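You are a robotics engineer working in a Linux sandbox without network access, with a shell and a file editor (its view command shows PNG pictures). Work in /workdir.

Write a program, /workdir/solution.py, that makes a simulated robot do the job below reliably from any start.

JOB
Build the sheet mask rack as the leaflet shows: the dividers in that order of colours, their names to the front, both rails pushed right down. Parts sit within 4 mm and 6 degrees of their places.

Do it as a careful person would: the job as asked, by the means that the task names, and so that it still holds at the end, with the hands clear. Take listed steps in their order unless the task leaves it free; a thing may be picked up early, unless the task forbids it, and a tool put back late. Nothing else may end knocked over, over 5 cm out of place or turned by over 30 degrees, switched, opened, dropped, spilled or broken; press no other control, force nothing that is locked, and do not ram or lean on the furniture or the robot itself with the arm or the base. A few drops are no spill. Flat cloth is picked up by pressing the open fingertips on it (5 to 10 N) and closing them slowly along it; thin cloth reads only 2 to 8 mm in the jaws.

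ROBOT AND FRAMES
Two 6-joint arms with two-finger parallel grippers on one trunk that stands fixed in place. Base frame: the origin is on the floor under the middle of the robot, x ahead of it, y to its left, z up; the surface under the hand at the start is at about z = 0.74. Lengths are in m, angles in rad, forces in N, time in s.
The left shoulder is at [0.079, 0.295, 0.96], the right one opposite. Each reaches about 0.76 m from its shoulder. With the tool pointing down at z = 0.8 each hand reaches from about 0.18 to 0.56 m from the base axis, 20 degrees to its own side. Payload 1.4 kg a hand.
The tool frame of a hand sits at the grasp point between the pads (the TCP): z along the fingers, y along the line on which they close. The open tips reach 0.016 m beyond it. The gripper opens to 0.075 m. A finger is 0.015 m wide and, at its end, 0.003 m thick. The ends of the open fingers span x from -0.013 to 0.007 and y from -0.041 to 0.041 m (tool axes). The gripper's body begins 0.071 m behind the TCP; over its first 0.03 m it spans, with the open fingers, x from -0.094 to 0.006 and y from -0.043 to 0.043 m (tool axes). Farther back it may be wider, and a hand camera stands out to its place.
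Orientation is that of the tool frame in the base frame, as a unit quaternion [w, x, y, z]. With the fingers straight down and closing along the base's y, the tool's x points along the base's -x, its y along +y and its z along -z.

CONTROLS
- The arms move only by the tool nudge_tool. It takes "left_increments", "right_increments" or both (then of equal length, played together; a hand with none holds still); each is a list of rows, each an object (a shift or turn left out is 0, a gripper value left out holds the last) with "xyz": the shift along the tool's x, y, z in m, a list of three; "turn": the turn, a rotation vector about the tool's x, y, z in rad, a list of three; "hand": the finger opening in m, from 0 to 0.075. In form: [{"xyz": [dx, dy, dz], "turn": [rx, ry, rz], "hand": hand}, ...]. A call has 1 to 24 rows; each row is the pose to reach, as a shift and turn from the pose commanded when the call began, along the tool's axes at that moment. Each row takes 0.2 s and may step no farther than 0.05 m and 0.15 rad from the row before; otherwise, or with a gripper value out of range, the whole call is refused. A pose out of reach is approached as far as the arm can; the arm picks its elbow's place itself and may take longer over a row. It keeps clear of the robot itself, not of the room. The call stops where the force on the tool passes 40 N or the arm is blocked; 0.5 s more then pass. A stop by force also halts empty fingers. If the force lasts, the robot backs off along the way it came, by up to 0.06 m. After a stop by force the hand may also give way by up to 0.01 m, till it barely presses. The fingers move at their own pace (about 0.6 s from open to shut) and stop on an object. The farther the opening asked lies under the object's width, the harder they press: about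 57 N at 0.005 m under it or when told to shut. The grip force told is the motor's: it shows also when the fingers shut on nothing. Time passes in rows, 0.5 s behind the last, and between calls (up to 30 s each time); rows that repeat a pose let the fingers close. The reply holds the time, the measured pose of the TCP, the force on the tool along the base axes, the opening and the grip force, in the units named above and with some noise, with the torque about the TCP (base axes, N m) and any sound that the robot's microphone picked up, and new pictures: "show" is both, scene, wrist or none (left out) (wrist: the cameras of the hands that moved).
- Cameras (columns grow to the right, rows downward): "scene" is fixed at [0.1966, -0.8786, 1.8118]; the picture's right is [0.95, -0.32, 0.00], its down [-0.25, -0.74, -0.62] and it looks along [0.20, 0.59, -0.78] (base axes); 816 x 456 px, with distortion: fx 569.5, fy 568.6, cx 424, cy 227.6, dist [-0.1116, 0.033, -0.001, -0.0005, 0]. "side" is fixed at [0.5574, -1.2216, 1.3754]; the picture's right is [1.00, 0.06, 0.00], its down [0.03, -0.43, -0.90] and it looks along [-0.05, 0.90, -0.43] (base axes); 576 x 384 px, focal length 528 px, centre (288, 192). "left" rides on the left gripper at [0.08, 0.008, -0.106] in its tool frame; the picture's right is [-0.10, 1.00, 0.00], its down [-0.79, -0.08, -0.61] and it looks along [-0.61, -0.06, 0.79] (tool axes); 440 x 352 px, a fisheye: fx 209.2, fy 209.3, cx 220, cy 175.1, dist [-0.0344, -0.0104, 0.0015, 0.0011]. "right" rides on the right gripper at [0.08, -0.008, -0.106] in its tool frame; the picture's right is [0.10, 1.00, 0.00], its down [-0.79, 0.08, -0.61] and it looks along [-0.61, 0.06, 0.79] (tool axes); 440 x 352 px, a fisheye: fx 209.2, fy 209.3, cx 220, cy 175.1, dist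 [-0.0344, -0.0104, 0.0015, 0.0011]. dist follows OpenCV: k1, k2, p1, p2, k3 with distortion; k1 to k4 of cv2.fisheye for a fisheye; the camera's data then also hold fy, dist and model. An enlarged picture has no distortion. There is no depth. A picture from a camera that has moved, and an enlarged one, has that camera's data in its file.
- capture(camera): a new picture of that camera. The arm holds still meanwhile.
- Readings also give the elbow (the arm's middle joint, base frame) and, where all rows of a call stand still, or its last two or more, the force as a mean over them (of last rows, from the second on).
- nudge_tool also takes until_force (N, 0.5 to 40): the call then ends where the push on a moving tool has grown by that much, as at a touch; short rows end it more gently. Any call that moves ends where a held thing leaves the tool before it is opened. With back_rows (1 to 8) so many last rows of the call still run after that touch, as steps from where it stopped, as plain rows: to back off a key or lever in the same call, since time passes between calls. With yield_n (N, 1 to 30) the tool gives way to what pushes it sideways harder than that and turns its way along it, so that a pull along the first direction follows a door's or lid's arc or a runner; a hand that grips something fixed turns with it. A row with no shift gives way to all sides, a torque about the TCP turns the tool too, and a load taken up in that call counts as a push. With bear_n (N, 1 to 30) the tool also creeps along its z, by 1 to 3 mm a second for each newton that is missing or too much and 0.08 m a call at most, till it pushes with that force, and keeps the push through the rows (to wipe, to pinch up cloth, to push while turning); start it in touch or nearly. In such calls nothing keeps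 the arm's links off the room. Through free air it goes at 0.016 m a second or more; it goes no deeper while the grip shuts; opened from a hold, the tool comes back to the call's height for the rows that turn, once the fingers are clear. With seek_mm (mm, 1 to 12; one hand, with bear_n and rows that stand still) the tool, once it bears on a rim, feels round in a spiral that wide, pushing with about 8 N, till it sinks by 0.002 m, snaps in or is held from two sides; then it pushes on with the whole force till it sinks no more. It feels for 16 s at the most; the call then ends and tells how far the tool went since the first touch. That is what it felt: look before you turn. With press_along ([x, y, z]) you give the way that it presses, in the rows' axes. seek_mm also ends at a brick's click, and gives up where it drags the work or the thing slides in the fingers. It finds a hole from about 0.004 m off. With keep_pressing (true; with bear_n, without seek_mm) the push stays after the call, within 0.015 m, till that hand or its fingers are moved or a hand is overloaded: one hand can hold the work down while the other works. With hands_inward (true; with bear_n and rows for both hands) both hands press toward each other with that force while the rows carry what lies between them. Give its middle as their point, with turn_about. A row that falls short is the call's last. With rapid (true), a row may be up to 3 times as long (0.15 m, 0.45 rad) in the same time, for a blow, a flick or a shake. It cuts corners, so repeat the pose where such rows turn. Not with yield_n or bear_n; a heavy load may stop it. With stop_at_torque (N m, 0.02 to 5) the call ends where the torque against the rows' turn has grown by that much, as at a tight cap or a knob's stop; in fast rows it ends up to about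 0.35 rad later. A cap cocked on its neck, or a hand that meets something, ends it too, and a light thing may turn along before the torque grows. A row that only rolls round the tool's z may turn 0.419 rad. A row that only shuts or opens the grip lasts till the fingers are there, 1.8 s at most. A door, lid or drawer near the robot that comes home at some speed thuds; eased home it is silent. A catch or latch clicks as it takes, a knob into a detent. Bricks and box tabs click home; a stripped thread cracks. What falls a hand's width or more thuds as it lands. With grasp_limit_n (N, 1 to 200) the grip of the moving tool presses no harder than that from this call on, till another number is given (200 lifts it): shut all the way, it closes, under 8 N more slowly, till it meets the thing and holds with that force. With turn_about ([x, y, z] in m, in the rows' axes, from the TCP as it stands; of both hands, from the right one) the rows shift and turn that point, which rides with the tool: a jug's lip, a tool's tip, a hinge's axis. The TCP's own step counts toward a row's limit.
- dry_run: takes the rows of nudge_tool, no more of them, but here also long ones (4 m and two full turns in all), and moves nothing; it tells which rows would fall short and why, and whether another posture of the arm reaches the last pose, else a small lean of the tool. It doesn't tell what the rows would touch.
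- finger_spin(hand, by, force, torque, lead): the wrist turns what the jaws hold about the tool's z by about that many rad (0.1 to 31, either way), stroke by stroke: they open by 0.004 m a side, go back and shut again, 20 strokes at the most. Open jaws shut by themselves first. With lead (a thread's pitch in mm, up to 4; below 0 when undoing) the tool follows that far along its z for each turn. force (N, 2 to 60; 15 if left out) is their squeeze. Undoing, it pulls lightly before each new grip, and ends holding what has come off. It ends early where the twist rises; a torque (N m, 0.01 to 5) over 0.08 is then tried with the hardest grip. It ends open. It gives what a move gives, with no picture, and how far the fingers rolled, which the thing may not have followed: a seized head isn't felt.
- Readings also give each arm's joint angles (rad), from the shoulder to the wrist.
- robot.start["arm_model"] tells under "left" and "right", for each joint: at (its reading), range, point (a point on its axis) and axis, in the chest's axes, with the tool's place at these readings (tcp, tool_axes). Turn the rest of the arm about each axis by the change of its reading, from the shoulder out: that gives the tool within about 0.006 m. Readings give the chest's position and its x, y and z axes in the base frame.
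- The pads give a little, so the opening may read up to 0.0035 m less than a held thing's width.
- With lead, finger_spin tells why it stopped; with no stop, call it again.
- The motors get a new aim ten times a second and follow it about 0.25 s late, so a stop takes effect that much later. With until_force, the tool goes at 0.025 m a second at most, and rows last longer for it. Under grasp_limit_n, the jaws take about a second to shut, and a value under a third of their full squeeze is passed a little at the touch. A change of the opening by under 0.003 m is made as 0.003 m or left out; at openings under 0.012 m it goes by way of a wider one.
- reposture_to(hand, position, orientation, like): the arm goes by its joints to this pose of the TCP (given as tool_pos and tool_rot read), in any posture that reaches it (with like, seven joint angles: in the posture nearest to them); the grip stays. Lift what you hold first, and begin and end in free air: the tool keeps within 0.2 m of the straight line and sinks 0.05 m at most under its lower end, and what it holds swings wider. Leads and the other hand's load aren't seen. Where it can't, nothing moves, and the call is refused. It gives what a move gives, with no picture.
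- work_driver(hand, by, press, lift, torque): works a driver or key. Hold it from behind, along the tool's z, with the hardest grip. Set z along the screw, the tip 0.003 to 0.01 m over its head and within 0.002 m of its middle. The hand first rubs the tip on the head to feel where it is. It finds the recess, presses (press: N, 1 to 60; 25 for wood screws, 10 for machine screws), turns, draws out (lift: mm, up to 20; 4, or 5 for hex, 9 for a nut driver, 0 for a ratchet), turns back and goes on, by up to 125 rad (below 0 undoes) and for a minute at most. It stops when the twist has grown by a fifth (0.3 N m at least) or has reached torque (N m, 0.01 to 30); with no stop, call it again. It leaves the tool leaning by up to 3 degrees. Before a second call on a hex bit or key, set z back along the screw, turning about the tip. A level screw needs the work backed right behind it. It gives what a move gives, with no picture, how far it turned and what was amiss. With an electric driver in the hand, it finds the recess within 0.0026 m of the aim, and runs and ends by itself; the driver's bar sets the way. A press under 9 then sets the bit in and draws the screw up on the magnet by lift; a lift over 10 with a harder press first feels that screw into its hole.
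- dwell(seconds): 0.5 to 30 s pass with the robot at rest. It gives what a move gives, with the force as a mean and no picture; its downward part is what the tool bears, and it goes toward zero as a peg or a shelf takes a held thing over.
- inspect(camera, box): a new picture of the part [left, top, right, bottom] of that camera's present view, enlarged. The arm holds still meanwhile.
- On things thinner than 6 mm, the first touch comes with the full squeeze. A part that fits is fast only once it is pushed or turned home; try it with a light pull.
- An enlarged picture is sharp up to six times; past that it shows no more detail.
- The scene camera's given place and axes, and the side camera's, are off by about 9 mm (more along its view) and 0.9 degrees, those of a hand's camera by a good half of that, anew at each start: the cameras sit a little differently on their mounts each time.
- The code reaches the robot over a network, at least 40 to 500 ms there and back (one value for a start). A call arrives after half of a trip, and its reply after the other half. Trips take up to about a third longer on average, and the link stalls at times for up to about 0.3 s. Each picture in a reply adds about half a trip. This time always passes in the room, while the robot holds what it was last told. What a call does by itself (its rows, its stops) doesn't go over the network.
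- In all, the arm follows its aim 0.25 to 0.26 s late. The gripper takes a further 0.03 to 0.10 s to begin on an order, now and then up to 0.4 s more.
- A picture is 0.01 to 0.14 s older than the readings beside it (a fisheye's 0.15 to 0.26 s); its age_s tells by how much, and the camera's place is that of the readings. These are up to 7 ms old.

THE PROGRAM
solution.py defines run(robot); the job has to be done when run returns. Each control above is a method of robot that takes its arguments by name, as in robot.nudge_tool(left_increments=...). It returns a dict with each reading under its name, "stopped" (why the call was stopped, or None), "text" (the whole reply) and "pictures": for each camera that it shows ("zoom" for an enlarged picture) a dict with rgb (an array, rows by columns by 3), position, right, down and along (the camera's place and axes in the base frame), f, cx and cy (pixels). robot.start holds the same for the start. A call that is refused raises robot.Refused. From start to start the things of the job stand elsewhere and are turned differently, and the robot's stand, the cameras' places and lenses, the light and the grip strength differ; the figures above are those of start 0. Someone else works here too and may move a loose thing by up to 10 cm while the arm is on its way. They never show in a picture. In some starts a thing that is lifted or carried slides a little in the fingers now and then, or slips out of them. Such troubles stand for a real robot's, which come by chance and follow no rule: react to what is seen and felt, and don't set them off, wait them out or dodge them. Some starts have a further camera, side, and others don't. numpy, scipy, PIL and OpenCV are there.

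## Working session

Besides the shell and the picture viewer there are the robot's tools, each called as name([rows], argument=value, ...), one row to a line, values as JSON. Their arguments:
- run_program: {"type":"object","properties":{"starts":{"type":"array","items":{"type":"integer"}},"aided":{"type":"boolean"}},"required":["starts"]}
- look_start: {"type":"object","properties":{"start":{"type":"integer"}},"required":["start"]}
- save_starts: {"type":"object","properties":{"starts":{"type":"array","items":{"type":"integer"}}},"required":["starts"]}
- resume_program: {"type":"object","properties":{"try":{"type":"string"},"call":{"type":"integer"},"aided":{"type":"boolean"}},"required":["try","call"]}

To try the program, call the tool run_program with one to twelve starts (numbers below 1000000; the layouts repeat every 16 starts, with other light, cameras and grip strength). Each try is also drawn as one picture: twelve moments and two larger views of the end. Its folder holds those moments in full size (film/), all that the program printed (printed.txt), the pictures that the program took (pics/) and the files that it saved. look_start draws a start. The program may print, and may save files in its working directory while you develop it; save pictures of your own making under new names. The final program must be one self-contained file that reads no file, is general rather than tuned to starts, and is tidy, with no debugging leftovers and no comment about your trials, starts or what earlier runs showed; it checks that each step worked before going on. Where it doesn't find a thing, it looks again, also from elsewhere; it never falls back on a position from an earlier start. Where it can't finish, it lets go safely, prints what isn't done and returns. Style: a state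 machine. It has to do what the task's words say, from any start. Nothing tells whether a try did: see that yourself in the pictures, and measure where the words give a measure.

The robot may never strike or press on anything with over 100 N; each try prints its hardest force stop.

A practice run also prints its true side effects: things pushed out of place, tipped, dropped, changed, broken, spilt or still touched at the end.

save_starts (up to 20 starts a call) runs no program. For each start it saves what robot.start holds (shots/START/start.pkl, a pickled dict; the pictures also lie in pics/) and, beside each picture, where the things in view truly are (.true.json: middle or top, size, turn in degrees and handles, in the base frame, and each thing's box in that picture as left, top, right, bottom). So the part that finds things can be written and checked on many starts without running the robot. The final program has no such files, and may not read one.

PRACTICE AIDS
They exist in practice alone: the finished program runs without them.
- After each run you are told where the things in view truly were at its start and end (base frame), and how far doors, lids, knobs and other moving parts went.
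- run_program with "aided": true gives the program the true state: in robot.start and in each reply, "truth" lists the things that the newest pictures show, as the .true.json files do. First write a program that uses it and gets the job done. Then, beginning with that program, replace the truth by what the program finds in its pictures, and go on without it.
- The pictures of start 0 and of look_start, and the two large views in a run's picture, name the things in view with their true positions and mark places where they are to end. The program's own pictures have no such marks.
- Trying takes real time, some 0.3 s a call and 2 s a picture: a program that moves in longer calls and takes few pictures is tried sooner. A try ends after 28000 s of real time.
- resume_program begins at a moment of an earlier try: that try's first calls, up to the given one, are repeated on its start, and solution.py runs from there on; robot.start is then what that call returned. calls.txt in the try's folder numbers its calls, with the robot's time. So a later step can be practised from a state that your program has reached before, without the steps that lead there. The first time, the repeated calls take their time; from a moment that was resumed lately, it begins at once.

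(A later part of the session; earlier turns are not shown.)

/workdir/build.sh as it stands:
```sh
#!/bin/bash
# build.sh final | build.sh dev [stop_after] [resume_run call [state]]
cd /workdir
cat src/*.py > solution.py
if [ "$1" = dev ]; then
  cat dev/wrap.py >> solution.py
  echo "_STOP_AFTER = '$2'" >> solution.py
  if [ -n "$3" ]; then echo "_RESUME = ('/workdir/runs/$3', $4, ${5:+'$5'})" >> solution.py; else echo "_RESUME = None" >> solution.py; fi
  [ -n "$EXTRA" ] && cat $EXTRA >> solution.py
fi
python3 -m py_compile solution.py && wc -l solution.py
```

```bash
cd /workdir && cut -c1-190 runs/039_start102/trace.txt; cat v/reg104.txt
```

```text
184 t329 cpu1 RECOVER olive divider left y+30 z56 h-1 l-30
191 t346 cpu1 SURVEY olive divider left y+30 z56 h-1 l-30
      194 look ok base 1.3/0.2 Rhand 1.5/0.4 [r 601 0.95]
      196 look ok Rtray 1.6/0.0 Rhand 1.8/0.5 [r 514 0.96]
      197 take_stock - Rhand 1.1/0.2 [r 459 0.97]
      202 look ok base 1.1/0.0 Lhand 1.6/0.3 [l 553 0.93]
      204 look FAIL [l 411 0.69]
      222 find_loose FAIL at [583.68 152.77 744.  ] up [0. 0. 1.] [l 34 0.40]
      224 locate FAIL Ltray 11.5/0.2 [l 365 0.28]
      226 look ok Ltray 0.3/0.1 Lhand 7.2/1.0 [l 424 0.88]
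      227 take_stock - Lhand 4.9/1.2 [l 385 0.91]
228 t408 cpu32 NEXT_PART olive divider left 
228 t408 cpu32 SEARCH olive divider left 
      230 look ok Ltray 1.0/0.3 Lhand 3.2/0.6 [l 387 0.81]
      249 find_loose ok at [570.94 157.35 758.89] up [ 0.79 -0.01  0.61] [l 84 0.96]
249 t412 cpu51 NEXT_PART olive divider left 
249 t412 cpu51 RETRIEVE olive divider left 
249 t412 cpu54 PICK olive divider left y+72 z46 h-1 l-30
      253 look FAIL [l 27 0.20]
      254 look ok Ltray 5.5/0.6 Lhand 8.2/1.4 [l 196 0.92]
      256 look FAIL [l 18 0.26]
      257 look ok Ltray 1.7/0.3 Lhand 2.5/0.9 [l 219 0.88]
      259 look FAIL [l 13 0.41]
      260 look ok Ltray 0.4/0.1 Lhand 1.0/0.6 [l 151 0.88]
264 t461 cpu58 CARRY olive divider left y+72 z47 h-1 l-30
264 t461 cpu59 HAND_OVER olive divider left y+72 z47 h-1 l-30
      270 look_at_load ok Lhand 3.4/0.6 load 0.6/0.3 (61 0.94)
      273 look_at_load ok Lhand 3.8/0.7 load 0.2/0.9 (61 0.91)
      275 look_at_load ok Lhand 1.4/0.3 load 0.3/0.1 (55 0.91)
279 t493 cpu62 CARRY olive divider right y-30 z75 h+1 l-60
279 t493 cpu62 APPROACH olive divider right y-30 z75 h+1 l-60
281 t501 cpu63 ALIGN olive divider right y-30 z75 h+1 l-60
      283 look ok base 1.1/0.2 Rhand 2.2/0.6 Lhand 3.6/0.6 load 6.2/3.5 [l 368 0.96] (93 0.88) [r 300 0.97] (40 0.86) off [-24.66  -3.21  71.61  -4.83   0.15   0.78]
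      287 look ok base 2.1/0.2 Rhand 1.1/0.4 Lhand 2.7/0.2 load 1.3/0.4 [l 424 0.97] (92 0.90) [r 390 0.97] (41 0.85) off [ 0.19  5.24 24.05  4.57  0.57  0.04]
      290 look ok base 0.8/0.1 Rhand 1.0/0.0 Lhand 0.8/0.1 load 0.4/0.4 [l 424 0.97] (93 0.90) [r 390 0.96] (40 0.89) off [-0.87  3.1  24.06  4.13  0.43  0.14]
290 t511 cpu68 INSERT olive divider right y-31 z78 h+1 l-63
      293 look ok base 0.3/0.1 Rhand 1.2/0.2 Lhand 0.5/0.2 load 0.5/0.3 [l 428 0.97] (64 0.92) [r 425 0.95] (41 0.91) off [ 0.52 -0.94  1.46  0.49 -0.41 -0.12]
      296 look ok base 0.3/0.0 Rhand 0.8/0.0 Lhand 0.2/0.0 load 0.2/0.1 [l 429 0.96] (64 0.94) [r 428 0.95] (41 0.92) off [ 0.78 -1.06 -0.08 -0.07 -0.35  0.  ]
296 t521 cpu72 RELEASE olive divider right y-31 z78 h+1 l-64
299 t528 cpu72 VERIFY olive divider right 
      302 look ok base 0.3/0.1 Rhand 3.1/0.6 Lhand 0.3/0.1 [l 510 0.96] [r 544 0.95] off [ 0.15 -0.78 -0.01  0.01  3.93  0.24]
110 looks 3.3s each; mean share 0.924; 59 median [ 0.7 -0.4 -0.6] p90 [1.4 0.9 1.2]
```

View /workdir/runs/039_start102/film.png

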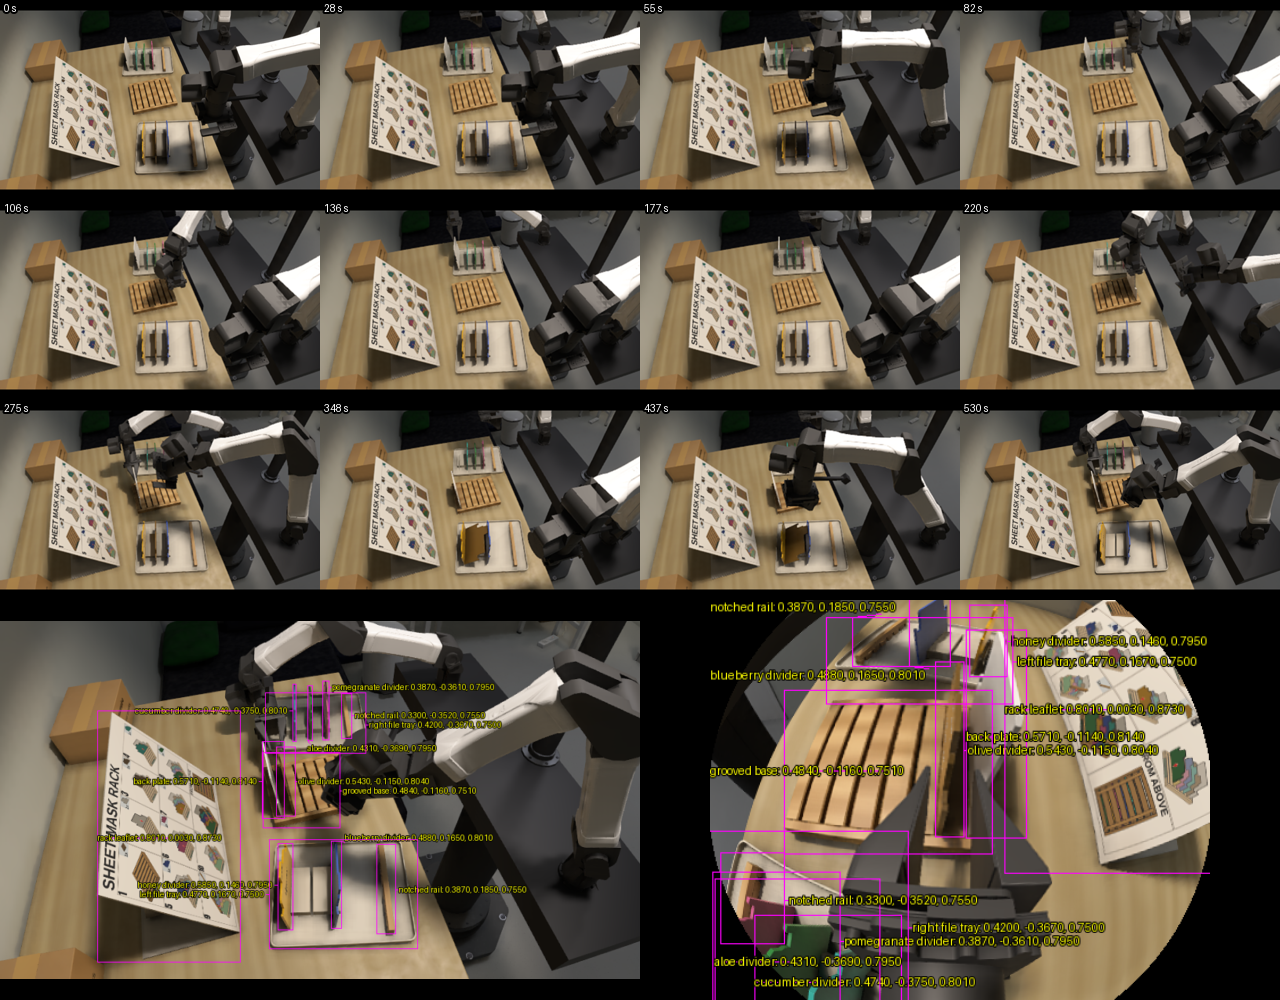

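```bash
cd /workdir && rm -rf src_bak_ctx14 && cp -r src src_bak_ctx14 && ./build.sh dev
```

```text
2628 solution.py
```

run_program(starts=[103,108,109,111,112,113,114,115,116,117,118,119], aided=true)

```text
start 103: the program ran to its end; ended at 1410 s after 529 calls; force stops 0; side effects: none; picture: runs/040_start103/film.png
truly, at the start (base frame, m): grooved base middle [0.493, -0.158, 0.751], turned -91.0 degrees; back plate middle [0.589, -0.417, 0.811], turned -75.0 degrees; olive divider middle [0.522, 0.094, 0.801], turned -99.0 degrees; cucumber divider middle [0.54, -0.429, 0.801], turned -75.0 degrees; blueberry divider middle [0.478, 0.101, 0.801], turned -99.0 degrees; pomegranate divider middle [0.455, -0.451, 0.795], turned -75.0 degrees; honey divider middle [0.569, 0.087, 0.795], turned -99.0 degrees; aloe divider middle [0.498, -0.44, 0.795], turned -75.0 degrees; notched rail middle [0.374, 0.116, 0.755], turned -9.0 degrees; notched rail middle [0.395, -0.467, 0.755], turned 15.0 degrees; left file tray middle [0.465, 0.103, 0.75], turned -99.0 degrees; right file tray middle [0.484, -0.444, 0.75], turned -75.0 degrees
truly, at the end (base frame, m): grooved base middle [0.479, -0.159, 0.751], turned -91.0 degrees; back plate middle [0.563, -0.159, 0.814], turned -91.0 degrees; olive divider middle [0.534, -0.159, 0.804], turned -91.0 degrees; cucumber divider middle [0.506, -0.159, 0.804], turned -91.0 degrees; blueberry divider middle [0.478, -0.159, 0.804], turned -90.0 degrees; pomegranate divider middle [0.45, -0.158, 0.798], turned -91.0 degrees; honey divider middle [0.422, -0.158, 0.798], turned -91.0 degrees; aloe divider middle [0.394, -0.158, 0.798], turned -90.0 degrees; notched rail middle [0.479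, -0.092, 0.809], turned -90.0 degrees; notched rail middle [0.478, -0.226, 0.809], turned 90.0 degrees; right file tray middle [0.484, -0.444, 0.75], turned -75.0 degrees; left file tray middle [0.436, 0.107, 0.75], turned -99.0 degrees
   call 423 STOP stopped in row 5 (right hand): the held thing left the tool; the commanded pose   
pick: the right rail has slipped out
The rack is built.

start 108: the program ran to its end; ended at 1111 s after 447 calls; force stops 0; side effects: none; picture: runs/040_start108/film.png
truly, at the start (base frame, m): grooved base middle [0.483, -0.173, 0.751], turned -82.0 degrees; back plate middle [0.587, -0.437, 0.811], turned -88.0 degrees; olive divider middle [0.51, 0.11, 0.801], turned -87.0 degrees; cucumber divider middle [0.536, -0.438, 0.801], turned -88.0 degrees; blueberry divider middle [0.465, 0.108, 0.801], turned -87.0 degrees; pomegranate divider middle [0.449, -0.441, 0.795], turned -88.0 degrees; honey divider middle [0.557, 0.112, 0.795], turned -87.0 degrees; aloe divider middle [0.494, -0.44, 0.795], turned -88.0 degrees; notched rail middle [0.361, 0.103, 0.755], turned 3.0 degrees; notched rail middle [0.387, -0.444, 0.755], turned 2.0 degrees; left file tray middle [0.453, 0.107, 0.75], turned -87.0 degrees; right file tray middle [0.479, -0.44, 0.75], turned -88.0 degrees
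truly, at the end (base frame, m): grooved base middle [0.412, -0.22, 0.751], turned -81.0 degrees; back plate middle [0.494, -0.205, 0.814], turned -81.0 degrees; olive divider middle [0.467, -0.21, 0.804], turned -81.0 degrees; cucumber divider middle [0.439, -0.215, 0.804], turned -81.0 degrees; blueberry divider middle [0.411, -0.219, 0.804], turned -81.0 degrees; pomegranate divider middle [0.384, -0.224, 0.798], turned -81.0 degrees; honey divider middle [0.356, -0.229, 0.798], turned -81.0 degrees; aloe divider middle [0.328, -0.233, 0.798], turned -80.0 degrees; notched rail middle [0.4, -0.153, 0.81], turned -80.0 degrees; notched rail middle [0.422, -0.285, 0.81], turned 99.0 degrees; right file tray middle [0.479, -0.44, 0.75], turned -88.0 degrees; left file tray middle [0.453, 0.107, 0.75], turned -87.0 degrees
      27 look FAIL [r 497 0.09] off [ -32.51 -272.63   -3.      0.1     2.01   -5.81]
      28 look FAIL [r 497 0.09] off [ -32.51 -272.63   -3.      0.1     2.01   -5.81]
draw_nearer: the base is not where it was
      33 look FAIL [r 622 0.07] off [ -32.51 -272.63   -3.      0.1     2.01   -5.81]
      35 locate FAIL base 89.8/1.4 [r 374 0.96]
The rack is built.

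start 109: the program ran to its end; ended at 1149 s after 423 calls; force stops 0; side effects: none; picture: runs/040_start109/film.png
truly, at the start (base frame, m): grooved base middle [0.344, -0.16, 0.751], turned -86.0 degrees; back plate middle [0.445, -0.418, 0.811], turned -97.0 degrees; olive divider middle [0.39, 0.177, 0.801], turned -92.0 degrees; cucumber divider middle [0.395, -0.412, 0.801], turned -97.0 degrees; blueberry divider middle [0.345, 0.179, 0.801], turned -92.0 degrees; pomegranate divider middle [0.308, -0.401, 0.795], turned -97.0 degrees; honey divider middle [0.438, 0.175, 0.795], turned -92.0 degrees; aloe divider middle [0.352, -0.407, 0.795], turned -97.0 degrees; notched rail middle [0.241, 0.183, 0.755], turned -2.0 degrees; notched rail middle [0.246, -0.394, 0.755], turned -7.0 degrees; right file tray middle [0.337, -0.405, 0.75], turned -97.0 degrees; left file tray middle [0.333, 0.179, 0.75], turned -92.0 degrees; rack leaflet middle [0.629, -0.163, 0.873], turned -97.0 degrees
truly, at the end (base frame, m): grooved base middle [0.344, -0.16, 0.751], turned -86.0 degrees; back plate middle [0.427, -0.155, 0.814], turned -86.0 degrees; olive divider middle [0.399, -0.157, 0.804], turned -86.0 degrees; cucumber divider middle [0.371, -0.158, 0.804], turned -86.0 degrees; blueberry divider middle [0.343, -0.161, 0.804], turned -86.0 degrees; pomegranate divider middle [0.315, -0.162, 0.798], turned -86.0 degrees; honey divider middle [0.287, -0.164, 0.798], turned -86.0 degrees; aloe divider middle [0.26, -0.165, 0.798], turned -86.0 degrees; notched rail middle [0.339, -0.094, 0.81], turned 94.0 degrees; notched rail middle [0.348, -0.227, 0.81], turned 94.0 degrees; right file tray middle [0.337, -0.405, 0.75], turned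 -97.0 degrees; left file tray middle [0.333, 0.179, 0.75], turned -92.0 degrees; rack leaflet middle [0.629, -0.163, 0.873], turned -97.0 degrees
      7 locate FAIL Rtray 73.5/10.0 [r 96 0.65]
      23 locate FAIL Ltray 85.7/4.8 [l 94 0.78]
      26 locate FAIL Ltray 41.3/0.1 [l 115 0.61]
The rack is built.

start 111: the program ran to its end; ended at 1143 s after 471 calls; force stops 0; side effects: none; picture: runs/040_start111/film.png
truly, at the start (base frame, m): grooved base middle [0.477, -0.165, 0.751], turned -98.0 degrees; back plate middle [0.582, -0.406, 0.811], turned -92.0 degrees; olive divider middle [0.522, 0.133, 0.801], turned -87.0 degrees; cucumber divider middle [0.531, -0.405, 0.801], turned -92.0 degrees; blueberry divider middle [0.477, 0.131, 0.801], turned -87.0 degrees; pomegranate divider middle [0.443, -0.402, 0.795], turned -92.0 degrees; honey divider middle [0.569, 0.136, 0.795], turned -87.0 degrees; aloe divider middle [0.488, -0.403, 0.795], turned -92.0 degrees; notched rail middle [0.373, 0.125, 0.755], turned 3.0 degrees; notched rail middle [0.381, -0.401, 0.755], turned -2.0 degrees; left file tray middle [0.464, 0.13, 0.75], turned -87.0 degrees; right file tray middle [0.473, -0.403, 0.75], turned -92.0 degrees
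truly, at the end (base frame, m): grooved base middle [0.477, -0.165, 0.751], turned -98.0 degrees; back plate middle [0.56, -0.176, 0.814], turned -98.0 degrees; olive divider middle [0.533, -0.172, 0.804], turned -98.0 degrees; cucumber divider middle [0.505, -0.169, 0.804], turned -98.0 degrees; blueberry divider middle [0.477, -0.165, 0.804], turned -98.0 degrees; pomegranate divider middle [0.449, -0.161, 0.798], turned -98.0 degrees; honey divider middle [0.422, -0.158, 0.798], turned -98.0 degrees; aloe divider middle [0.394, -0.154, 0.798], turned -98.0 degrees; notched rail middle [0.486, -0.099, 0.81], turned -97.0 degrees; notched rail middle [0.468, -0.231, 0.81], turned 82.0 degrees; right file tray middle [0.432, -0.399, 0.75], turned -92.0 degrees; left file tray middle [0.467, 0.13, 0.75], turned -87.0 degrees
truly, parts that move: pink gift box right lid wing turns from 90 (shut) to 0 (open) degrees: 0 at the start, 0 to 0 on the way, 0 at the end; pink gift box right back ear turns from 90 (shut) to 0 (open) degrees: 0 at the start, 0 to 0 on the way, 0 at the end
The rack is built.

start 112: the program ran to its end; ended at 1017 s after 446 calls; force stops 0; side effects: none; picture: runs/040_start112/film.png
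truly, at the start (base frame, m): grooved base middle [0.45, -0.15, 0.751], turned -90.0 degrees; back plate middle [0.546, -0.382, 0.811], turned -90.0 degrees; olive divider middle [0.491, 0.122, 0.801], turned -90.0 degrees; cucumber divider middle [0.496, -0.382, 0.801], turned -90.0 degrees; blueberry divider middle [0.446, 0.122, 0.801], turned -90.0 degrees; pomegranate divider middle [0.408, -0.381, 0.795], turned -90.0 degrees; honey divider middle [0.538, 0.122, 0.795], turned -90.0 degrees; aloe divider middle [0.453, -0.382, 0.795], turned -90.0 degrees; notched rail middle [0.341, 0.122, 0.755], turned 0.0 degrees; notched rail middle [0.346, -0.381, 0.755], turned 0.0 degrees; left file tray middle [0.433, 0.122, 0.75], turned -90.0 degrees; right file tray middle [0.438, -0.381, 0.75], turned -90.0 degrees
truly, at the end (base frame, m): grooved base middle [0.45, -0.15, 0.751], turned -90.0 degrees; back plate middle [0.534, -0.151, 0.814], turned -90.0 degrees; olive divider middle [0.506, -0.151, 0.804], turned -90.0 degrees; cucumber divider middle [0.478, -0.151, 0.804], turned -90.0 degrees; blueberry divider middle [0.45, -0.151, 0.804], turned -90.0 degrees; pomegranate divider middle [0.422, -0.151, 0.798], turned -90.0 degrees; honey divider middle [0.394, -0.151, 0.798], turned -90.0 degrees; aloe divider middle [0.366, -0.151, 0.798], turned -90.0 degrees; notched rail middle [0.45, -0.084, 0.81], turned -90.0 degrees; notched rail middle [0.45, -0.218, 0.81], turned 90.0 degrees; right file tray middle [0.438, -0.381, 0.75], turned -90.0 degrees; left file tray middle [0.434, 0.122, 0.75], turned -90.0 degrees
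The rack is built.

start 113: the program ran to its end; ended at 1239 s after 435 calls; force stops 0; side effects: none; picture: runs/040_start113/film.png
truly, at the start (base frame, m): grooved base middle [0.42, -0.173, 0.751], turned -102.0 degrees; back plate middle [0.532, -0.45, 0.811], turned -84.0 degrees; olive divider middle [0.488, 0.136, 0.801], turned -69.0 degrees; cucumber divider middle [0.481, -0.456, 0.801], turned -84.0 degrees; blueberry divider middle [0.446, 0.12, 0.801], turned -69.0 degrees; pomegranate divider middle [0.394, -0.466, 0.795], turned -84.0 degrees; honey divider middle [0.532, 0.153, 0.795], turned -69.0 degrees; aloe divider middle [0.439, -0.461, 0.795], turned -84.0 degrees; notched rail middle [0.348, 0.082, 0.755], turned 21.0 degrees; notched rail middle [0.333, -0.472, 0.755], turned 6.0 degrees; left file tray middle [0.434, 0.115, 0.75], turned -69.0 degrees; right file tray middle [0.424, -0.462, 0.75], turned -84.0 degrees
truly, at the end (base frame, m): grooved base middle [0.42, -0.173, 0.751], turned -102.0 degrees; back plate middle [0.503, -0.19, 0.814], turned -102.0 degrees; olive divider middle [0.475, -0.184, 0.804], turned -102.0 degrees; cucumber divider middle [0.447, -0.179, 0.804], turned -102.0 degrees; blueberry divider middle [0.42, -0.173, 0.804], turned -102.0 degrees; pomegranate divider middle [0.393, -0.168, 0.798], turned -102.0 degrees; honey divider middle [0.365, -0.162, 0.798], turned -102.0 degrees; aloe divider middle [0.338, -0.157, 0.798], turned -101.0 degrees; notched rail middle [0.433, -0.108, 0.809], turned -101.0 degrees; notched rail middle [0.407, -0.239, 0.809], turned 79.0 degrees; right file tray middle [0.424, -0.462, 0.75], turned -84.0 degrees; left file tray middle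 [0.434, 0.115, 0.75], turned -69.0 degrees
      15 locate FAIL [l 555 0.12]
The rack is built.

start 114: the program ran to its end; ended at 1093 s after 475 calls; force stops 0; side effects: none; picture: runs/040_start114/film.png
truly, at the start (base frame, m): grooved base middle [0.473, -0.174, 0.751], turned -91.0 degrees; back plate middle [0.587, -0.414, 0.811], turned -83.0 degrees; olive divider middle [0.506, 0.09, 0.801], turned -91.0 degrees; cucumber divider middle [0.537, -0.42, 0.801], turned -83.0 degrees; blueberry divider middle [0.461, 0.091, 0.801], turned -91.0 degrees; pomegranate divider middle [0.45, -0.43, 0.795], turned -83.0 degrees; honey divider middle [0.553, 0.089, 0.795], turned -91.0 degrees; aloe divider middle [0.494, -0.425, 0.795], turned -83.0 degrees; notched rail middle [0.356, 0.094, 0.755], turned -1.0 degrees; notched rail middle [0.388, -0.437, 0.755], turned 7.0 degrees; left file tray middle [0.448, 0.092, 0.75], turned -91.0 degrees; right file tray middle [0.479, -0.427, 0.75], turned -83.0 degrees
truly, at the end (base frame, m): grooved base middle [0.437, -0.173, 0.751], turned -90.0 degrees; back plate middle [0.52, -0.173, 0.814], turned -90.0 degrees; olive divider middle [0.492, -0.173, 0.804], turned -90.0 degrees; cucumber divider middle [0.464, -0.173, 0.804], turned -90.0 degrees; blueberry divider middle [0.436, -0.173, 0.804], turned -90.0 degrees; pomegranate divider middle [0.408, -0.173, 0.798], turned -90.0 degrees; honey divider middle [0.38, -0.173, 0.798], turned -90.0 degrees; aloe divider middle [0.352, -0.173, 0.798], turned -90.0 degrees; notched rail middle [0.436, -0.107, 0.809], turned -90.0 degrees; notched rail middle [0.436, -0.24, 0.81], turned 90.0 degrees; right file tray middle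 [0.48, -0.427, 0.75], turned -83.0 degrees; left file tray middle [0.449, 0.092, 0.75], turned -91.0 degrees
The rack is built.

start 115: the program ran to its end; ended at 1128 s after 444 calls; force stops 0; side effects: none; picture: runs/040_start115/film.png
truly, at the start (base frame, m): grooved base middle [0.425, -0.104, 0.751], turned -92.0 degrees; back plate middle [0.542, -0.375, 0.811], turned -100.0 degrees; olive divider middle [0.488, 0.223, 0.801], turned -93.0 degrees; cucumber divider middle [0.492, -0.366, 0.801], turned -100.0 degrees; blueberry divider middle [0.443, 0.225, 0.801], turned -93.0 degrees; pomegranate divider middle [0.406, -0.35, 0.795], turned -100.0 degrees; honey divider middle [0.536, 0.22, 0.795], turned -93.0 degrees; aloe divider middle [0.45, -0.358, 0.795], turned -100.0 degrees; notched rail middle [0.339, 0.231, 0.755], turned -3.0 degrees; notched rail middle [0.345, -0.339, 0.755], turned -10.0 degrees; left file tray middle [0.431, 0.226, 0.75], turned -93.0 degrees; right file tray middle [0.435, -0.355, 0.75], turned -100.0 degrees
truly, at the end (base frame, m): grooved base middle [0.425, -0.104, 0.751], turned -92.0 degrees; back plate middle [0.509, -0.108, 0.814], turned -92.0 degrees; olive divider middle [0.481, -0.107, 0.804], turned -92.0 degrees; cucumber divider middle [0.453, -0.105, 0.804], turned -92.0 degrees; blueberry divider middle [0.425, -0.105, 0.804], turned -92.0 degrees; pomegranate divider middle [0.397, -0.103, 0.798], turned -92.0 degrees; honey divider middle [0.369, -0.102, 0.798], turned -92.0 degrees; aloe divider middle [0.341, -0.101, 0.798], turned -92.0 degrees; notched rail middle [0.427, -0.038, 0.809], turned 88.0 degrees; notched rail middle [0.422, -0.171, 0.809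], turned -92.0 degrees; right file tray middle [0.419, -0.352, 0.75], turned -100.0 degrees; left file tray middle [0.431, 0.226, 0.75], turned -93.0 degrees
pick: the right arm does not reach the back plate this way
The rack is built.

start 116: the program ran to its end; ended at 1118 s after 499 calls; force stops 0; side effects: none; picture: runs/040_start116/film.png
truly, at the start (base frame, m): grooved base middle [0.464, -0.17, 0.751], turned -96.0 degrees; back plate middle [0.586, -0.406, 0.811], turned -86.0 degrees; olive divider middle [0.516, 0.159, 0.801], turned -88.0 degrees; cucumber divider middle [0.535, -0.409, 0.801], turned -86.0 degrees; blueberry divider middle [0.471, 0.157, 0.801], turned -88.0 degrees; pomegranate divider middle [0.448, -0.415, 0.795], turned -86.0 degrees; honey divider middle [0.564, 0.16, 0.795], turned -88.0 degrees; aloe divider middle [0.493, -0.412, 0.795], turned -86.0 degrees; notched rail middle [0.367, 0.154, 0.755], turned 2.0 degrees; notched rail middle [0.386, -0.42, 0.755], turned 4.0 degrees; left file tray middle [0.459, 0.157, 0.75], turned -88.0 degrees; right file tray middle [0.478, -0.413, 0.75], turned -86.0 degrees
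truly, at the end (base frame, m): grooved base middle [0.464, -0.171, 0.751], turned -96.0 degrees; back plate middle [0.548, -0.179, 0.814], turned -96.0 degrees; olive divider middle [0.52, -0.176, 0.804], turned -96.0 degrees; cucumber divider middle [0.492, -0.173, 0.804], turned -96.0 degrees; blueberry divider middle [0.464, -0.171, 0.804], turned -96.0 degrees; pomegranate divider middle [0.436, -0.167, 0.798], turned -96.0 degrees; honey divider middle [0.408, -0.164, 0.798], turned -96.0 degrees; aloe divider middle [0.38, -0.161, 0.798], turned -96.0 degrees; notched rail middle [0.471, -0.104, 0.809], turned -96.0 degrees; notched rail middle [0.457, -0.237, 0.81], turned 84.0 degrees; right file tray middle [0.461, -0.415, 0.75], turned -86.0 degrees; left file tray middle [0.458, 0.157, 0.75], turned -88.0 degrees
The rack is built.

start 117: the program ran to its end; ended at 1240 s after 459 calls; force stops 0; side effects: none; picture: runs/040_start117/film.png
truly, at the start (base frame, m): grooved base middle [0.436, -0.168, 0.751], turned -89.0 degrees; back plate middle [0.496, -0.439, 0.811], turned -93.0 degrees; olive divider middle [0.427, 0.213, 0.801], turned -95.0 degrees; cucumber divider middle [0.446, -0.437, 0.801], turned -93.0 degrees; blueberry divider middle [0.383, 0.217, 0.801], turned -95.0 degrees; pomegranate divider middle [0.358, -0.433, 0.795], turned -93.0 degrees; honey divider middle [0.475, 0.209, 0.795], turned -95.0 degrees; aloe divider middle [0.403, -0.435, 0.795], turned -93.0 degrees; notched rail middle [0.278, 0.226, 0.755], turned -5.0 degrees; notched rail middle [0.296, -0.43, 0.755], turned -3.0 degrees; left file tray middle [0.37, 0.218, 0.75], turned -95.0 degrees; right file tray middle [0.388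, -0.434, 0.75], turned -93.0 degrees
truly, at the end (base frame, m): grooved base middle [0.436, -0.168, 0.751], turned -89.0 degrees; back plate middle [0.52, -0.167, 0.814], turned -89.0 degrees; olive divider middle [0.492, -0.167, 0.804], turned -89.0 degrees; cucumber divider middle [0.464, -0.167, 0.804], turned -89.0 degrees; blueberry divider middle [0.436, -0.167, 0.804], turned -89.0 degrees; pomegranate divider middle [0.408, -0.168, 0.798], turned -89.0 degrees; honey divider middle [0.38, -0.168, 0.798], turned -89.0 degrees; aloe divider middle [0.352, -0.168, 0.798], turned -89.0 degrees; notched rail middle [0.436, -0.101, 0.809], turned 91.0 degrees; notched rail middle [0.437, -0.233, 0.809], turned 90.0 degrees; right file tray middle [0.388, -0.434, 0.75], turned -93.0 degrees; left file tray middle [0.374, 0.217, 0.75], turned -95.0 degrees
      19 locate FAIL Ltray 83.1/5.6 [l 125 0.97]
The rack is built.

start 118: the program ran to its end; ended at 1155 s after 504 calls; force stops 0; side effects: none; picture: runs/040_start118/film.png
truly, at the start (base frame, m): grooved base middle [0.499, -0.115, 0.751], turned -89.0 degrees; back plate middle [0.582, -0.395, 0.811], turned -100.0 degrees; olive divider middle [0.534, 0.156, 0.801], turned -101.0 degrees; cucumber divider middle [0.532, -0.387, 0.801], turned -100.0 degrees; blueberry divider middle [0.49, 0.165, 0.801], turned -101.0 degrees; pomegranate divider middle [0.446, -0.372, 0.795], turned -100.0 degrees; honey divider middle [0.58, 0.147, 0.795], turned -101.0 degrees; aloe divider middle [0.49, -0.38, 0.795], turned -100.0 degrees; notched rail middle [0.387, 0.185, 0.755], turned -11.0 degrees; notched rail middle [0.385, -0.362, 0.755], turned -10.0 degrees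; left file tray middle [0.477, 0.167, 0.75], turned -101.0 degrees; right file tray middle [0.475, -0.377, 0.75], turned -100.0 degrees
truly, at the end (base frame, m): grooved base middle [0.486, -0.116, 0.751], turned -89.0 degrees; back plate middle [0.569, -0.114, 0.814], turned -89.0 degrees; olive divider middle [0.542, -0.115, 0.804], turned -89.0 degrees; cucumber divider middle [0.514, -0.115, 0.804], turned -89.0 degrees; blueberry divider middle [0.486, -0.116, 0.804], turned -89.0 degrees; pomegranate divider middle [0.458, -0.116, 0.798], turned -89.0 degrees; honey divider middle [0.43, -0.117, 0.798], turned -89.0 degrees; aloe divider middle [0.402, -0.118, 0.798], turned -89.0 degrees; notched rail middle [0.485, -0.049, 0.81], turned 91.0 degrees; notched rail middle [0.487, -0.182, 0.81], turned 91.0 degrees; right file tray middle [0.453, -0.371, 0.75], turned -100.0 degrees; left file tray middle [0.441, 0.176, 0.75], turned -100.0 degrees
The rack is built.

start 119: the program ran to its end; ended at 1135 s after 502 calls; force stops 0; side effects: none; picture: runs/040_start119/film.png
truly, at the start (base frame, m): grooved base middle [0.493, -0.158, 0.751], turned -91.0 degrees; back plate middle [0.589, -0.417, 0.811], turned -75.0 degrees; olive divider middle [0.522, 0.094, 0.801], turned -99.0 degrees; cucumber divider middle [0.54, -0.429, 0.801], turned -75.0 degrees; blueberry divider middle [0.478, 0.101, 0.801], turned -99.0 degrees; pomegranate divider middle [0.455, -0.451, 0.795], turned -75.0 degrees; honey divider middle [0.569, 0.087, 0.795], turned -99.0 degrees; aloe divider middle [0.498, -0.44, 0.795], turned -75.0 degrees; notched rail middle [0.374, 0.116, 0.755], turned -9.0 degrees; notched rail middle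 [0.395, -0.467, 0.755], turned 15.0 degrees; left file tray middle [0.465, 0.103, 0.75], turned -99.0 degrees; right file tray middle [0.484, -0.444, 0.75], turned -75.0 degrees
truly, at the end (base frame, m): grooved base middle [0.467, -0.159, 0.751], turned -90.0 degrees; back plate middle [0.551, -0.159, 0.814], turned -90.0 degrees; olive divider middle [0.523, -0.159, 0.804], turned -90.0 degrees; cucumber divider middle [0.495, -0.159, 0.804], turned -90.0 degrees; blueberry divider middle [0.467, -0.159, 0.804], turned -90.0 degrees; pomegranate divider middle [0.439, -0.159, 0.798], turned -90.0 degrees; honey divider middle [0.411, -0.159, 0.798], turned -90.0 degrees; aloe divider middle [0.383, -0.159, 0.798], turned -90.0 degrees; notched rail middle [0.467, -0.093, 0.809], turned -90.0 degrees; notched rail middle [0.466, -0.226, 0.809], turned 90.0 degrees; right file tray middle [0.484, -0.444, 0.75], turned -75.0 degrees; left file tray middle [0.452, 0.104, 0.75], turned -99.0 degrees
      4 locate FAIL base 66.7/0.4 [r 535 0.18]
The rack is built.
```

```bash
cd /workdir && cat src/a_geometry.py src/b_shapes.py
```

```text
"""Builds the sheet mask rack.

The hand cameras keep a model of the table up to date by fitting the parts' edges to their
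pictures. The right hand sets every part while the left hand watches from the side; parts from
the left tray are handed over first. Every part's frame has x to the back, y to the left, z up.
"""
import itertools
from collections import Counter
from contextlib import contextmanager, suppress
from functools import cache
from operator import itemgetter

import cv2
import numpy as np
from scipy.optimize import linear_sum_assignment
from scipy.sparse.csgraph import dijkstra
from scipy.spatial.transform import Rotation

MM = 0.001
DEG = np.pi / 180
EX, EY, EZ = np.eye(3)
TABLE = 0.74


# ---------------------------------------------------------------------------------- geometry

def frame(position=(0, 0, 0), turn=(0, 0, 0)):
    """The pose with this position and rotation vector."""
    pose = np.eye(4)
    pose[:3, :3] = Rotation.from_rotvec(turn).as_matrix()
    pose[:3, 3] = position
    return pose


def from_axes(position, *axes):
    u, _, vt = np.linalg.svd(np.column_stack(axes))
    pose = frame(position)
    pose[:3, :3] = u @ vt
    return pose


def invert(pose):
    return np.linalg.inv(pose)


def transform(pose, points):
    """Points through one pose, or through each of a stack of poses."""
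    points = np.asarray(points, float)
    origin = pose[..., :3, 3] if points.ndim == 1 else pose[..., None, :3, 3]
    return points @ np.swapaxes(pose[..., :3, :3], -1, -2) + origin


def difference(a, b):
    """Shift and turn that lead from pose a to pose b, along a's axes."""
    step = invert(a) @ b
    return np.r_[step[:3, 3], Rotation.from_matrix(step[:3, :3]).as_rotvec()]


def moved(pose, step):
    return pose @ frame(step[:3], step[3:])


def shifted(pose, shift):
    """The pose shifted along the room's axes."""
    return frame(shift) @ pose


def unit(vectors):
    return vectors / np.maximum(np.linalg.norm(vectors, axis=-1, keepdims=True), 1e-12)


def upright(pose):
    """The pose with its z axis set straight up."""
    left = unit(pose[:3, 1] * [1, 1, 0])
    return from_axes(pose[:3, 3], np.cross(left, EZ), left, EZ)


def spread(shift, turn):
    """Six standard deviations, given in millimetres and degrees."""
    return np.r_[np.broadcast_to(shift, 3) * MM, np.broadcast_to(turn, 3) * DEG]


def tool_pose(position, heading, lean):
    """Fingers down, the camera's side towards heading, the tips swung away from it by lean."""
    return frame(position, EZ * heading) @ frame(turn=EY * lean) @ frame(turn=EX * np.pi)


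# ------------------------------------------------------------------------------------ shapes

OUTLINE, DARK, SEAM = range(3)
EDGE_STEP = 4 * MM
BACK_OFF = frame(EZ * -45 * MM)


def box_distance(points, low, high):
    beyond = np.maximum(np.multiply(low, MM) - points, points - np.multiply(high, MM))
    return np.linalg.norm(np.maximum(beyond, 0), axis=-1) + np.minimum(beyond.max(-1), 0)


def rod_distance(points, a, b, radius):
    along = b - a
    share = np.clip(((points - a) * along).sum(-1) / (along * along).sum(-1), 0, 1)
    return np.linalg.norm(points - a - share[..., None] * along, axis=-1) - radius


def lattice(*axes):
    return np.array(list(itertools.product(*axes)), float)


def by_edges(grip):
    """Whether a hand at this place in a flat part's frame pinches its edges rather than its faces."""
    return np.abs(grip[..., 0, 1]) < 0.7


class Shape:
    """A rigid form: edges to look for, a signed distance and points on its surface.

    Measures are given in millimetres and kept in metres.
    """

    def __init__(self, low, high):
        self.low, self.high = np.multiply(low, MM), np.multiply(high, MM)
        self.edges = np.zeros((0, 14))
        self.surface = self.face = np.zeros((0, 3))

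    def add_edge(self, a, b, face, other_face, kind=OUTLINE, weight=1.0):
        a, b = np.multiply(a, MM), np.multiply(b, MM)
        length = np.linalg.norm(b - a)
        count = max(1, round(length / EDGE_STEP))
        points = a + (np.arange(count)[:, None] + 0.5) / count * (b - a)
        rest = np.r_[(b - a) / count, face, other_face, kind, weight]
        self.edges = np.vstack([self.edges, np.c_[points, np.tile(rest, (count, 1))]])

    def add_loop(self, corners, face, kind=OUTLINE, weight=1.0, inward=False):
        """The edges round a face; the corners run anticlockwise about the face's normal."""
        corners = np.asarray(corners, float)
        for a, b in zip(corners, np.roll(corners, -1, 0)):
            side = unit(np.cross(b - a, face))
            self.add_edge(a, b, face, -side if inward else side, kind, weight)

    def backed_off(self, grips):
        """The poses from which the hand goes straight to these grips on the shape."""
        return grips @ BACK_OFF


class Board(Shape):
    """A flat part: an outline in y and z, with a thickness along x."""

    CELL, BORDER = 0.5, 30

    def __init__(self, outline, thickness):
        self.outline = outline = np.array(outline, float)
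        half = thickness / 2
        super().__init__([-half, *outline.min(0)], [half, *outline.max(0)])
        self.end_height = outline[outline[:, 0] == outline[:, 0].max(), 1].max() * MM
        self.add_loop(np.insert(outline, 0, half, 1), EX)
        self.add_loop(np.insert(outline, 0, -half, 1)[::-1], -EX)
        sides = unit(np.cross(np.insert(np.roll(outline, -1, 0) - outline, 0, 0, 1), EX))
        for corner, before, after in zip(outline, np.roll(sides, 1, 0), sides):
            if np.cross(before, after)[0] > 0.9:
                self.add_edge([-half, *corner], [half, *corner], before, after)
        self.origin = outline.min(0) - self.BORDER
        mask = np.zeros(((np.ptp(outline, axis=0) + 2 * self.BORDER) / self.CELL).astype(int)[::-1], np.uint8)
        cv2.fillPoly(mask, [np.round((outline - self.origin) / self.CELL).astype(np.int32)], 1)
        outside, inside = (cv2.distanceTransform(m, cv2.DIST_L2, 5) for m in (1 - mask, mask))
        self.field = (outside - inside + 0.5) * self.CELL * MM
        grid = lattice([0], np.arange(-96, 97, 12) * MM, np.arange(6, 135, 12) * MM)
        rim = self.edges[self.edges[:, 6] > 0.9, :3][::2] * [0, 1, 1]
        self.face = grid[self.face_distance(grid) < -2 * MM]
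        self.surface = np.vstack([rim, self.face])

    def face_distance(self, points):
        cell = (points[..., 1:] / MM - self.origin) / self.CELL
        index = np.clip(np.round(cell), 0, np.array(self.field.shape[::-1]) - 1).astype(int)
        return self.field[index[..., 1], index[..., 0]] + np.abs(cell - index).max(-1).round() * self.CELL * MM

    def distance(self, points):
        return np.maximum(np.abs(points[..., 0]) - self.high[0], self.face_distance(points))

    def pierced_by(self, points):
        """For each set of points of a flat thing, how far that sticks through this one."""
        depths = points[..., 0] * (self.face_distance(points) < 0)
        return np.minimum(depths.max(-1), -depths.min(-1))

    def jaws(self, grip):
        """For a grip on the faces or across the edges: the axis it closes along, and the two sides on that."""
        return (EZ, np.array([0, self.end_height])) if by_edges(grip) else (EX, np.array([self.low[0], self.high[0]]))

    def backed_off(self, grips):
        """Back along the fingers or straight up, whichever takes them off the faces sooner."""
        ways = np.stack([-grips[:, :3, 2], np.tile(EZ, (len(grips), 1))], 1)
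        shifts = np.hstack([ways * step * MM for step in range(45, 131, 5)])
        outline = transform(grips, FingerShape.RIM)
        free = self.face_distance(outline[:, None] + shifts[:, :, None]).min(2) > 6 * MM
        poses = grips.copy()
        poses[:, :3, 3] += shifts[np.arange(len(grips)), free.argmax(1) * ~by_edges(grips)]
        return poses


def plate_shape(shoulder, tab=None):
    side = [(79, 0), (79, 70), (73, 70), (73, 62), (60, 62), (60, 68), (58, 72),
            (58, shoulder - 4), (54, shoulder)]
    top = [] if tab is None else [(tab + 19, shoulder), (tab + 17, shoulder + 18),
                                  (tab - 17, shoulder + 18), (tab - 19, shoulder)]
    return Board(side + top + [(-y, z) for y, z in side[::-1]], 4)


GROOVES = np.arange(84, -85, -28)


def rail_shape():
    notch = [(-5.3, 0), (-2.35, 4.5), (-2.35, 11), (2.35, 11), (2.35, 4.5), (5.3, 0)]
    teeth = [(y + dy, z) for y in GROOVES[::-1] for dy, z in notch]
    shape = Board([(-97, 4.5), (-94, 0)] + teeth + [(94, 0), (97, 4.5), (97, 23), (-97, 23)], 12)
    for y, side in itertools.product(GROOVES, (-1, 1)):
        shape.add_edge([-5, y + side * 2.35, 4.5], [5, y + side * 2.35, 4.5], -EZ, -side * EY, DARK)
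    return shape


class BaseShape(Shape):
    # Where plates stand, the height of its outline, and where a fingertip can pull and push it.
    SLOTS, FLOOR, TOP = GROOVES * MM, 7 * MM, 23 * MM
    HOOKS = np.vstack([(-84, 0, 16), lattice([-28, 0], [0], [18])]) * MM, np.array([(-110, 0, 12)]) * MM

    def __init__(self):
        super().__init__([-104, -90, 0], [104, 90, 23])
        corners = np.array([(104, 90), (-104, 90), (-104, -90), (104, -90)])
        self.add_loop(np.insert(corners, 2, 23, 1), EZ, weight=1.5)
        self.add_loop(np.insert(corners, 2, 0, 1)[::-1], -EZ, weight=0.5)
        for x, side in itertools.product(GROOVES, (-1, 1)):
            wall = x + side * 2.35
            self.add_edge([wall, -78, 21.5], [wall, 78, 21.5], EZ, -side * EX, DARK, 0.7)
            self.add_edge([x - 2, side * 80, 21.5], [x + 2, side * 80, 21.5], EZ, -side * EY, DARK, 2)
        self.surface = lattice(np.linspace(-104, 104, 12), np.linspace(-90, 90, 10), [23]) * MM
        self.face = lattice(GROOVES[1:] + 14, range(-70, 71, 20), [23]) * MM

    def distance(self, points):
        return box_distance(points, [-104, -90, -50], [104, 90, 21.4])


class TrayShape(Shape):
    """A tray with its slotted block, which is taken to span the slots that were seen in use."""

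    SLOTS, FLOOR, TOP = np.array([105, 60, 15, -30]) * MM, 4 * MM, 12 * MM
    HOOKS = np.array([[(-131, 0, 7.5)], [(131, 0, 7.5)]]) * MM

    def __init__(self, used=frozenset()):
        super().__init__([-140, -115, 0], [140, 115, 20])
        self.used = used
        self.add_loop(self.ring(0, 12), EZ)
        self.add_loop(self.ring(2.5, 12), EZ, SEAM, 0.5, inward=True)
        self.add_loop(self.ring(0, 0)[::-1], -EZ, weight=0.5)
        self.surface = self.edges[self.edges[:, 12] == SEAM, :3][::3]
        self.face = lattice(range(-125, 126, 25), [-100, -85, -60, 60, 85, 100], [4]) * MM
        if not used:  # Plates that are not known yet may hide the middle of the rear rim.
            self.edges = self.edges[(self.edges[:, 0] < 100 * MM) | (np.abs(self.edges[:, 1]) > 100 * MM)]
        front, back = min(used or self.SLOTS) / MM - 13, max(used or self.SLOTS) / MM + 13
        self.block = [front, -51, 0], [back, 51, 16.8]
        for height in (4, 19) if used else ():
            self.add_loop([(back, 51, height), (front, 51, height), (front, -51, height), (back, -51, height)], EZ, SEAM)
        for x, side in itertools.product(used, (-1, 1)):
            wall = x / MM + side * 2.5
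            self.add_edge([wall, -49, 17], [wall, 49, 17], EZ, -side * EX, DARK)

    @staticmethod
    def ring(inset, height, radius=12):
        angles = np.radians(np.repeat([0, 90, 180, 270], 3) + np.tile([0, 45, 90], 4))
        centres = np.repeat([(1, 1), (-1, 1), (-1, -1), (1, -1)], 3, 0) * [140 - radius, 115 - radius]
        return np.insert(centres + (radius - inset) * np.c_[np.cos(angles), np.sin(angles)], 2, height, 1)

    def distance(self, points):
        dish = np.maximum(box_distance(points, [-139, -114, -50], [139, 114, 12]),
                          -box_distance(points, [-137, -112, 4], [137, 112, 90]))
        return np.minimum(dish, box_distance(points, *self.block))


class FingerShape(Shape):
    """One finger, its pad at y = 0 and its back on the given side."""

    PROFILE = np.array([(-96, -55), (-75, -51), (-57, -43), (-45, -32), (-5, 16)])
    BACK = np.array([(-53, 25.5), (-15, 8), (16, 3.3)])
    RIM = np.vstack([np.linspace([-5, 0, 16], [-57, 0, -43], 6), np.linspace([7, 0, 16], [7, 0, -40], 4)]) * MM

    def __init__(self, side):
        super().__init__([-96, min(0, 26 * side), -64], [7, max(0, 26 * side), 16])
        self.side = side
        outline = [([6, 0.8, 14.7], [6, 2.2, 14.7], -EZ, 6), ([6, 2.35, 13], [7, 6.4, -13], -EY, 1.5),
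                   ([7, 6.4, -13], [8.5, 20.8, -50], -EY, 0.7), ([-9, -0.4, 13], [-48, 1.9, -30], EY, 0.5)]
        mirror = np.array([1, side, 1])
        for a, b, dark_side, weight in outline:
            self.add_edge(a * mirror, b * mirror, unit(EX - EZ), dark_side * mirror, DARK, weight)
        profile = np.vstack([self.PROFILE, [(-25, -8), (7, 16), (7, -15), (7, -53)]])
        thickness = np.interp(profile[:, 1], *self.BACK.T)
        self.surface = np.vstack([np.insert(profile, 1, y, 1) for y in (0, side * thickness)]) * MM

    def distance(self, points):
        x, y, z = np.moveaxis(points / MM, -1, 0)
        profile = np.maximum.reduce([x - 7, -96 - x, z - 16, -64 - z,
                                     0.7 * (z - np.interp(x, *self.PROFILE.T))])
        across = np.maximum(-self.side * y, 0.92 * (self.side * y - np.interp(z, *self.BACK.T)))
        return np.maximum(profile, across) * MM


class PalmShape(Shape):
    """The gripper's body with its motors and the camera on its stalk."""

    RODS = np.array([[-44, 0, -100, -44, 0, -175], [-82, 0, -90, -82, 0, -106],
                     [-20, 0, -126, 80, 0, -126], [89, -3, -121, 89, 3, -121]]).reshape(4, 2, 3) * MM
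    RADII = np.array([33, 14, 6, 17]) * MM

    def __init__(self):
        super().__init__([-96, -42, -208], [106, 42, -64])
        self.surface = np.vstack([lattice([-96, -44, 7], [-42, 0, 42], [-88, -64]),
                                  lattice([-72, -16], [-20, 20], [-120, -155, -190]),
                                  lattice([77, 103], [-15, 15], [-135, -108]),
                                  [(20, 0, -126), (50, 0, -126)]]) * MM

    def distance(self, points):
        rods = [rod_distance(points, a, b, radius) for (a, b), radius in zip(self.RODS, self.RADII)]
        return np.minimum.reduce(rods + [box_distance(points, [-96, -42, -88], [7, 42, -64])])


class BlockShape(Shape):
    """A plain piece of the robot."""

    def distance(self, points):
        return box_distance(points, self.low / MM, self.high / MM)


ROBOT = (FingerShape, PalmShape, BlockShape)
PLATFORM = BlockShape([-60, -420, 800], [176, 420, 856])
SHOULDERS, MAST = BlockShape([-300, -420, 0], [130, 420, 925]), BlockShape([-300, -120, 0], [-10, 120, 1600])


class Body:
    """A thing of the model, placed relative to the body that carries it."""

    def __init__(self, name, shape=None, colour=None, parent=None, local=np.eye(4)):
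        self.name, self.shape, self.colour = name, shape, colour
        self.parent, self.local = parent, local

    @property
    def pose(self):
        return self.local if self.parent is None else self.parent.pose @ self.local

    @property
    def rest_pose(self):
        """The pose that counts for keeping clear of it."""
        return self.pose

    @contextmanager
    def imagined_at(self, local):
        before, self.local = self.local, local
        try:
            yield
        finally:
            self.local = before

    def attach(self, parent):
        self.local = self.pose if parent is None else invert(parent.pose) @ self.pose
        self.parent = parent

    def distance(self, points):
        return self.shape.distance(transform(invert(self.pose), points))

    def rides_on(self, body):
        return self is body or (self.parent is not None and self.parent.rides_on(body))

    def blocks(self, eye, points, margin):
        """Which of the points this body hides from the eye."""
        into = invert(self.pose)
        eye = transform(into, eye)
        rays = transform(into, points) - eye
        rays[rays == 0] = 1e-9
        near, far = (self.shape.low - margin - eye) / rays, (self.shape.high + margin - eye) / rays
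        enter = np.maximum(np.minimum(near, far).max(1), 0.04 / np.linalg.norm(rays, axis=1))
        leave = np.minimum(np.maximum(near, far).min(1), 1 - 2 * MM / np.linalg.norm(rays, axis=1))
        hit = enter < leave
        steps = np.linspace(enter[hit], leave[hit], 8 if isinstance(self.shape, Board) else 24)
        hit[hit] = (self.shape.distance(eye + steps[..., None] * rays[hit]) < margin).any(0)
        return hit


def places_of(*bodies):
    return {body: body.local for body in bodies}


def restore(places):
    for body, local in places.items():
        body.local = local


def keep_best(trials):
    """Restores the places of the best of these (score, places) pairs and returns its score."""
    score, places = max(trials, key=itemgetter(0))
    restore(places)
    return score
```

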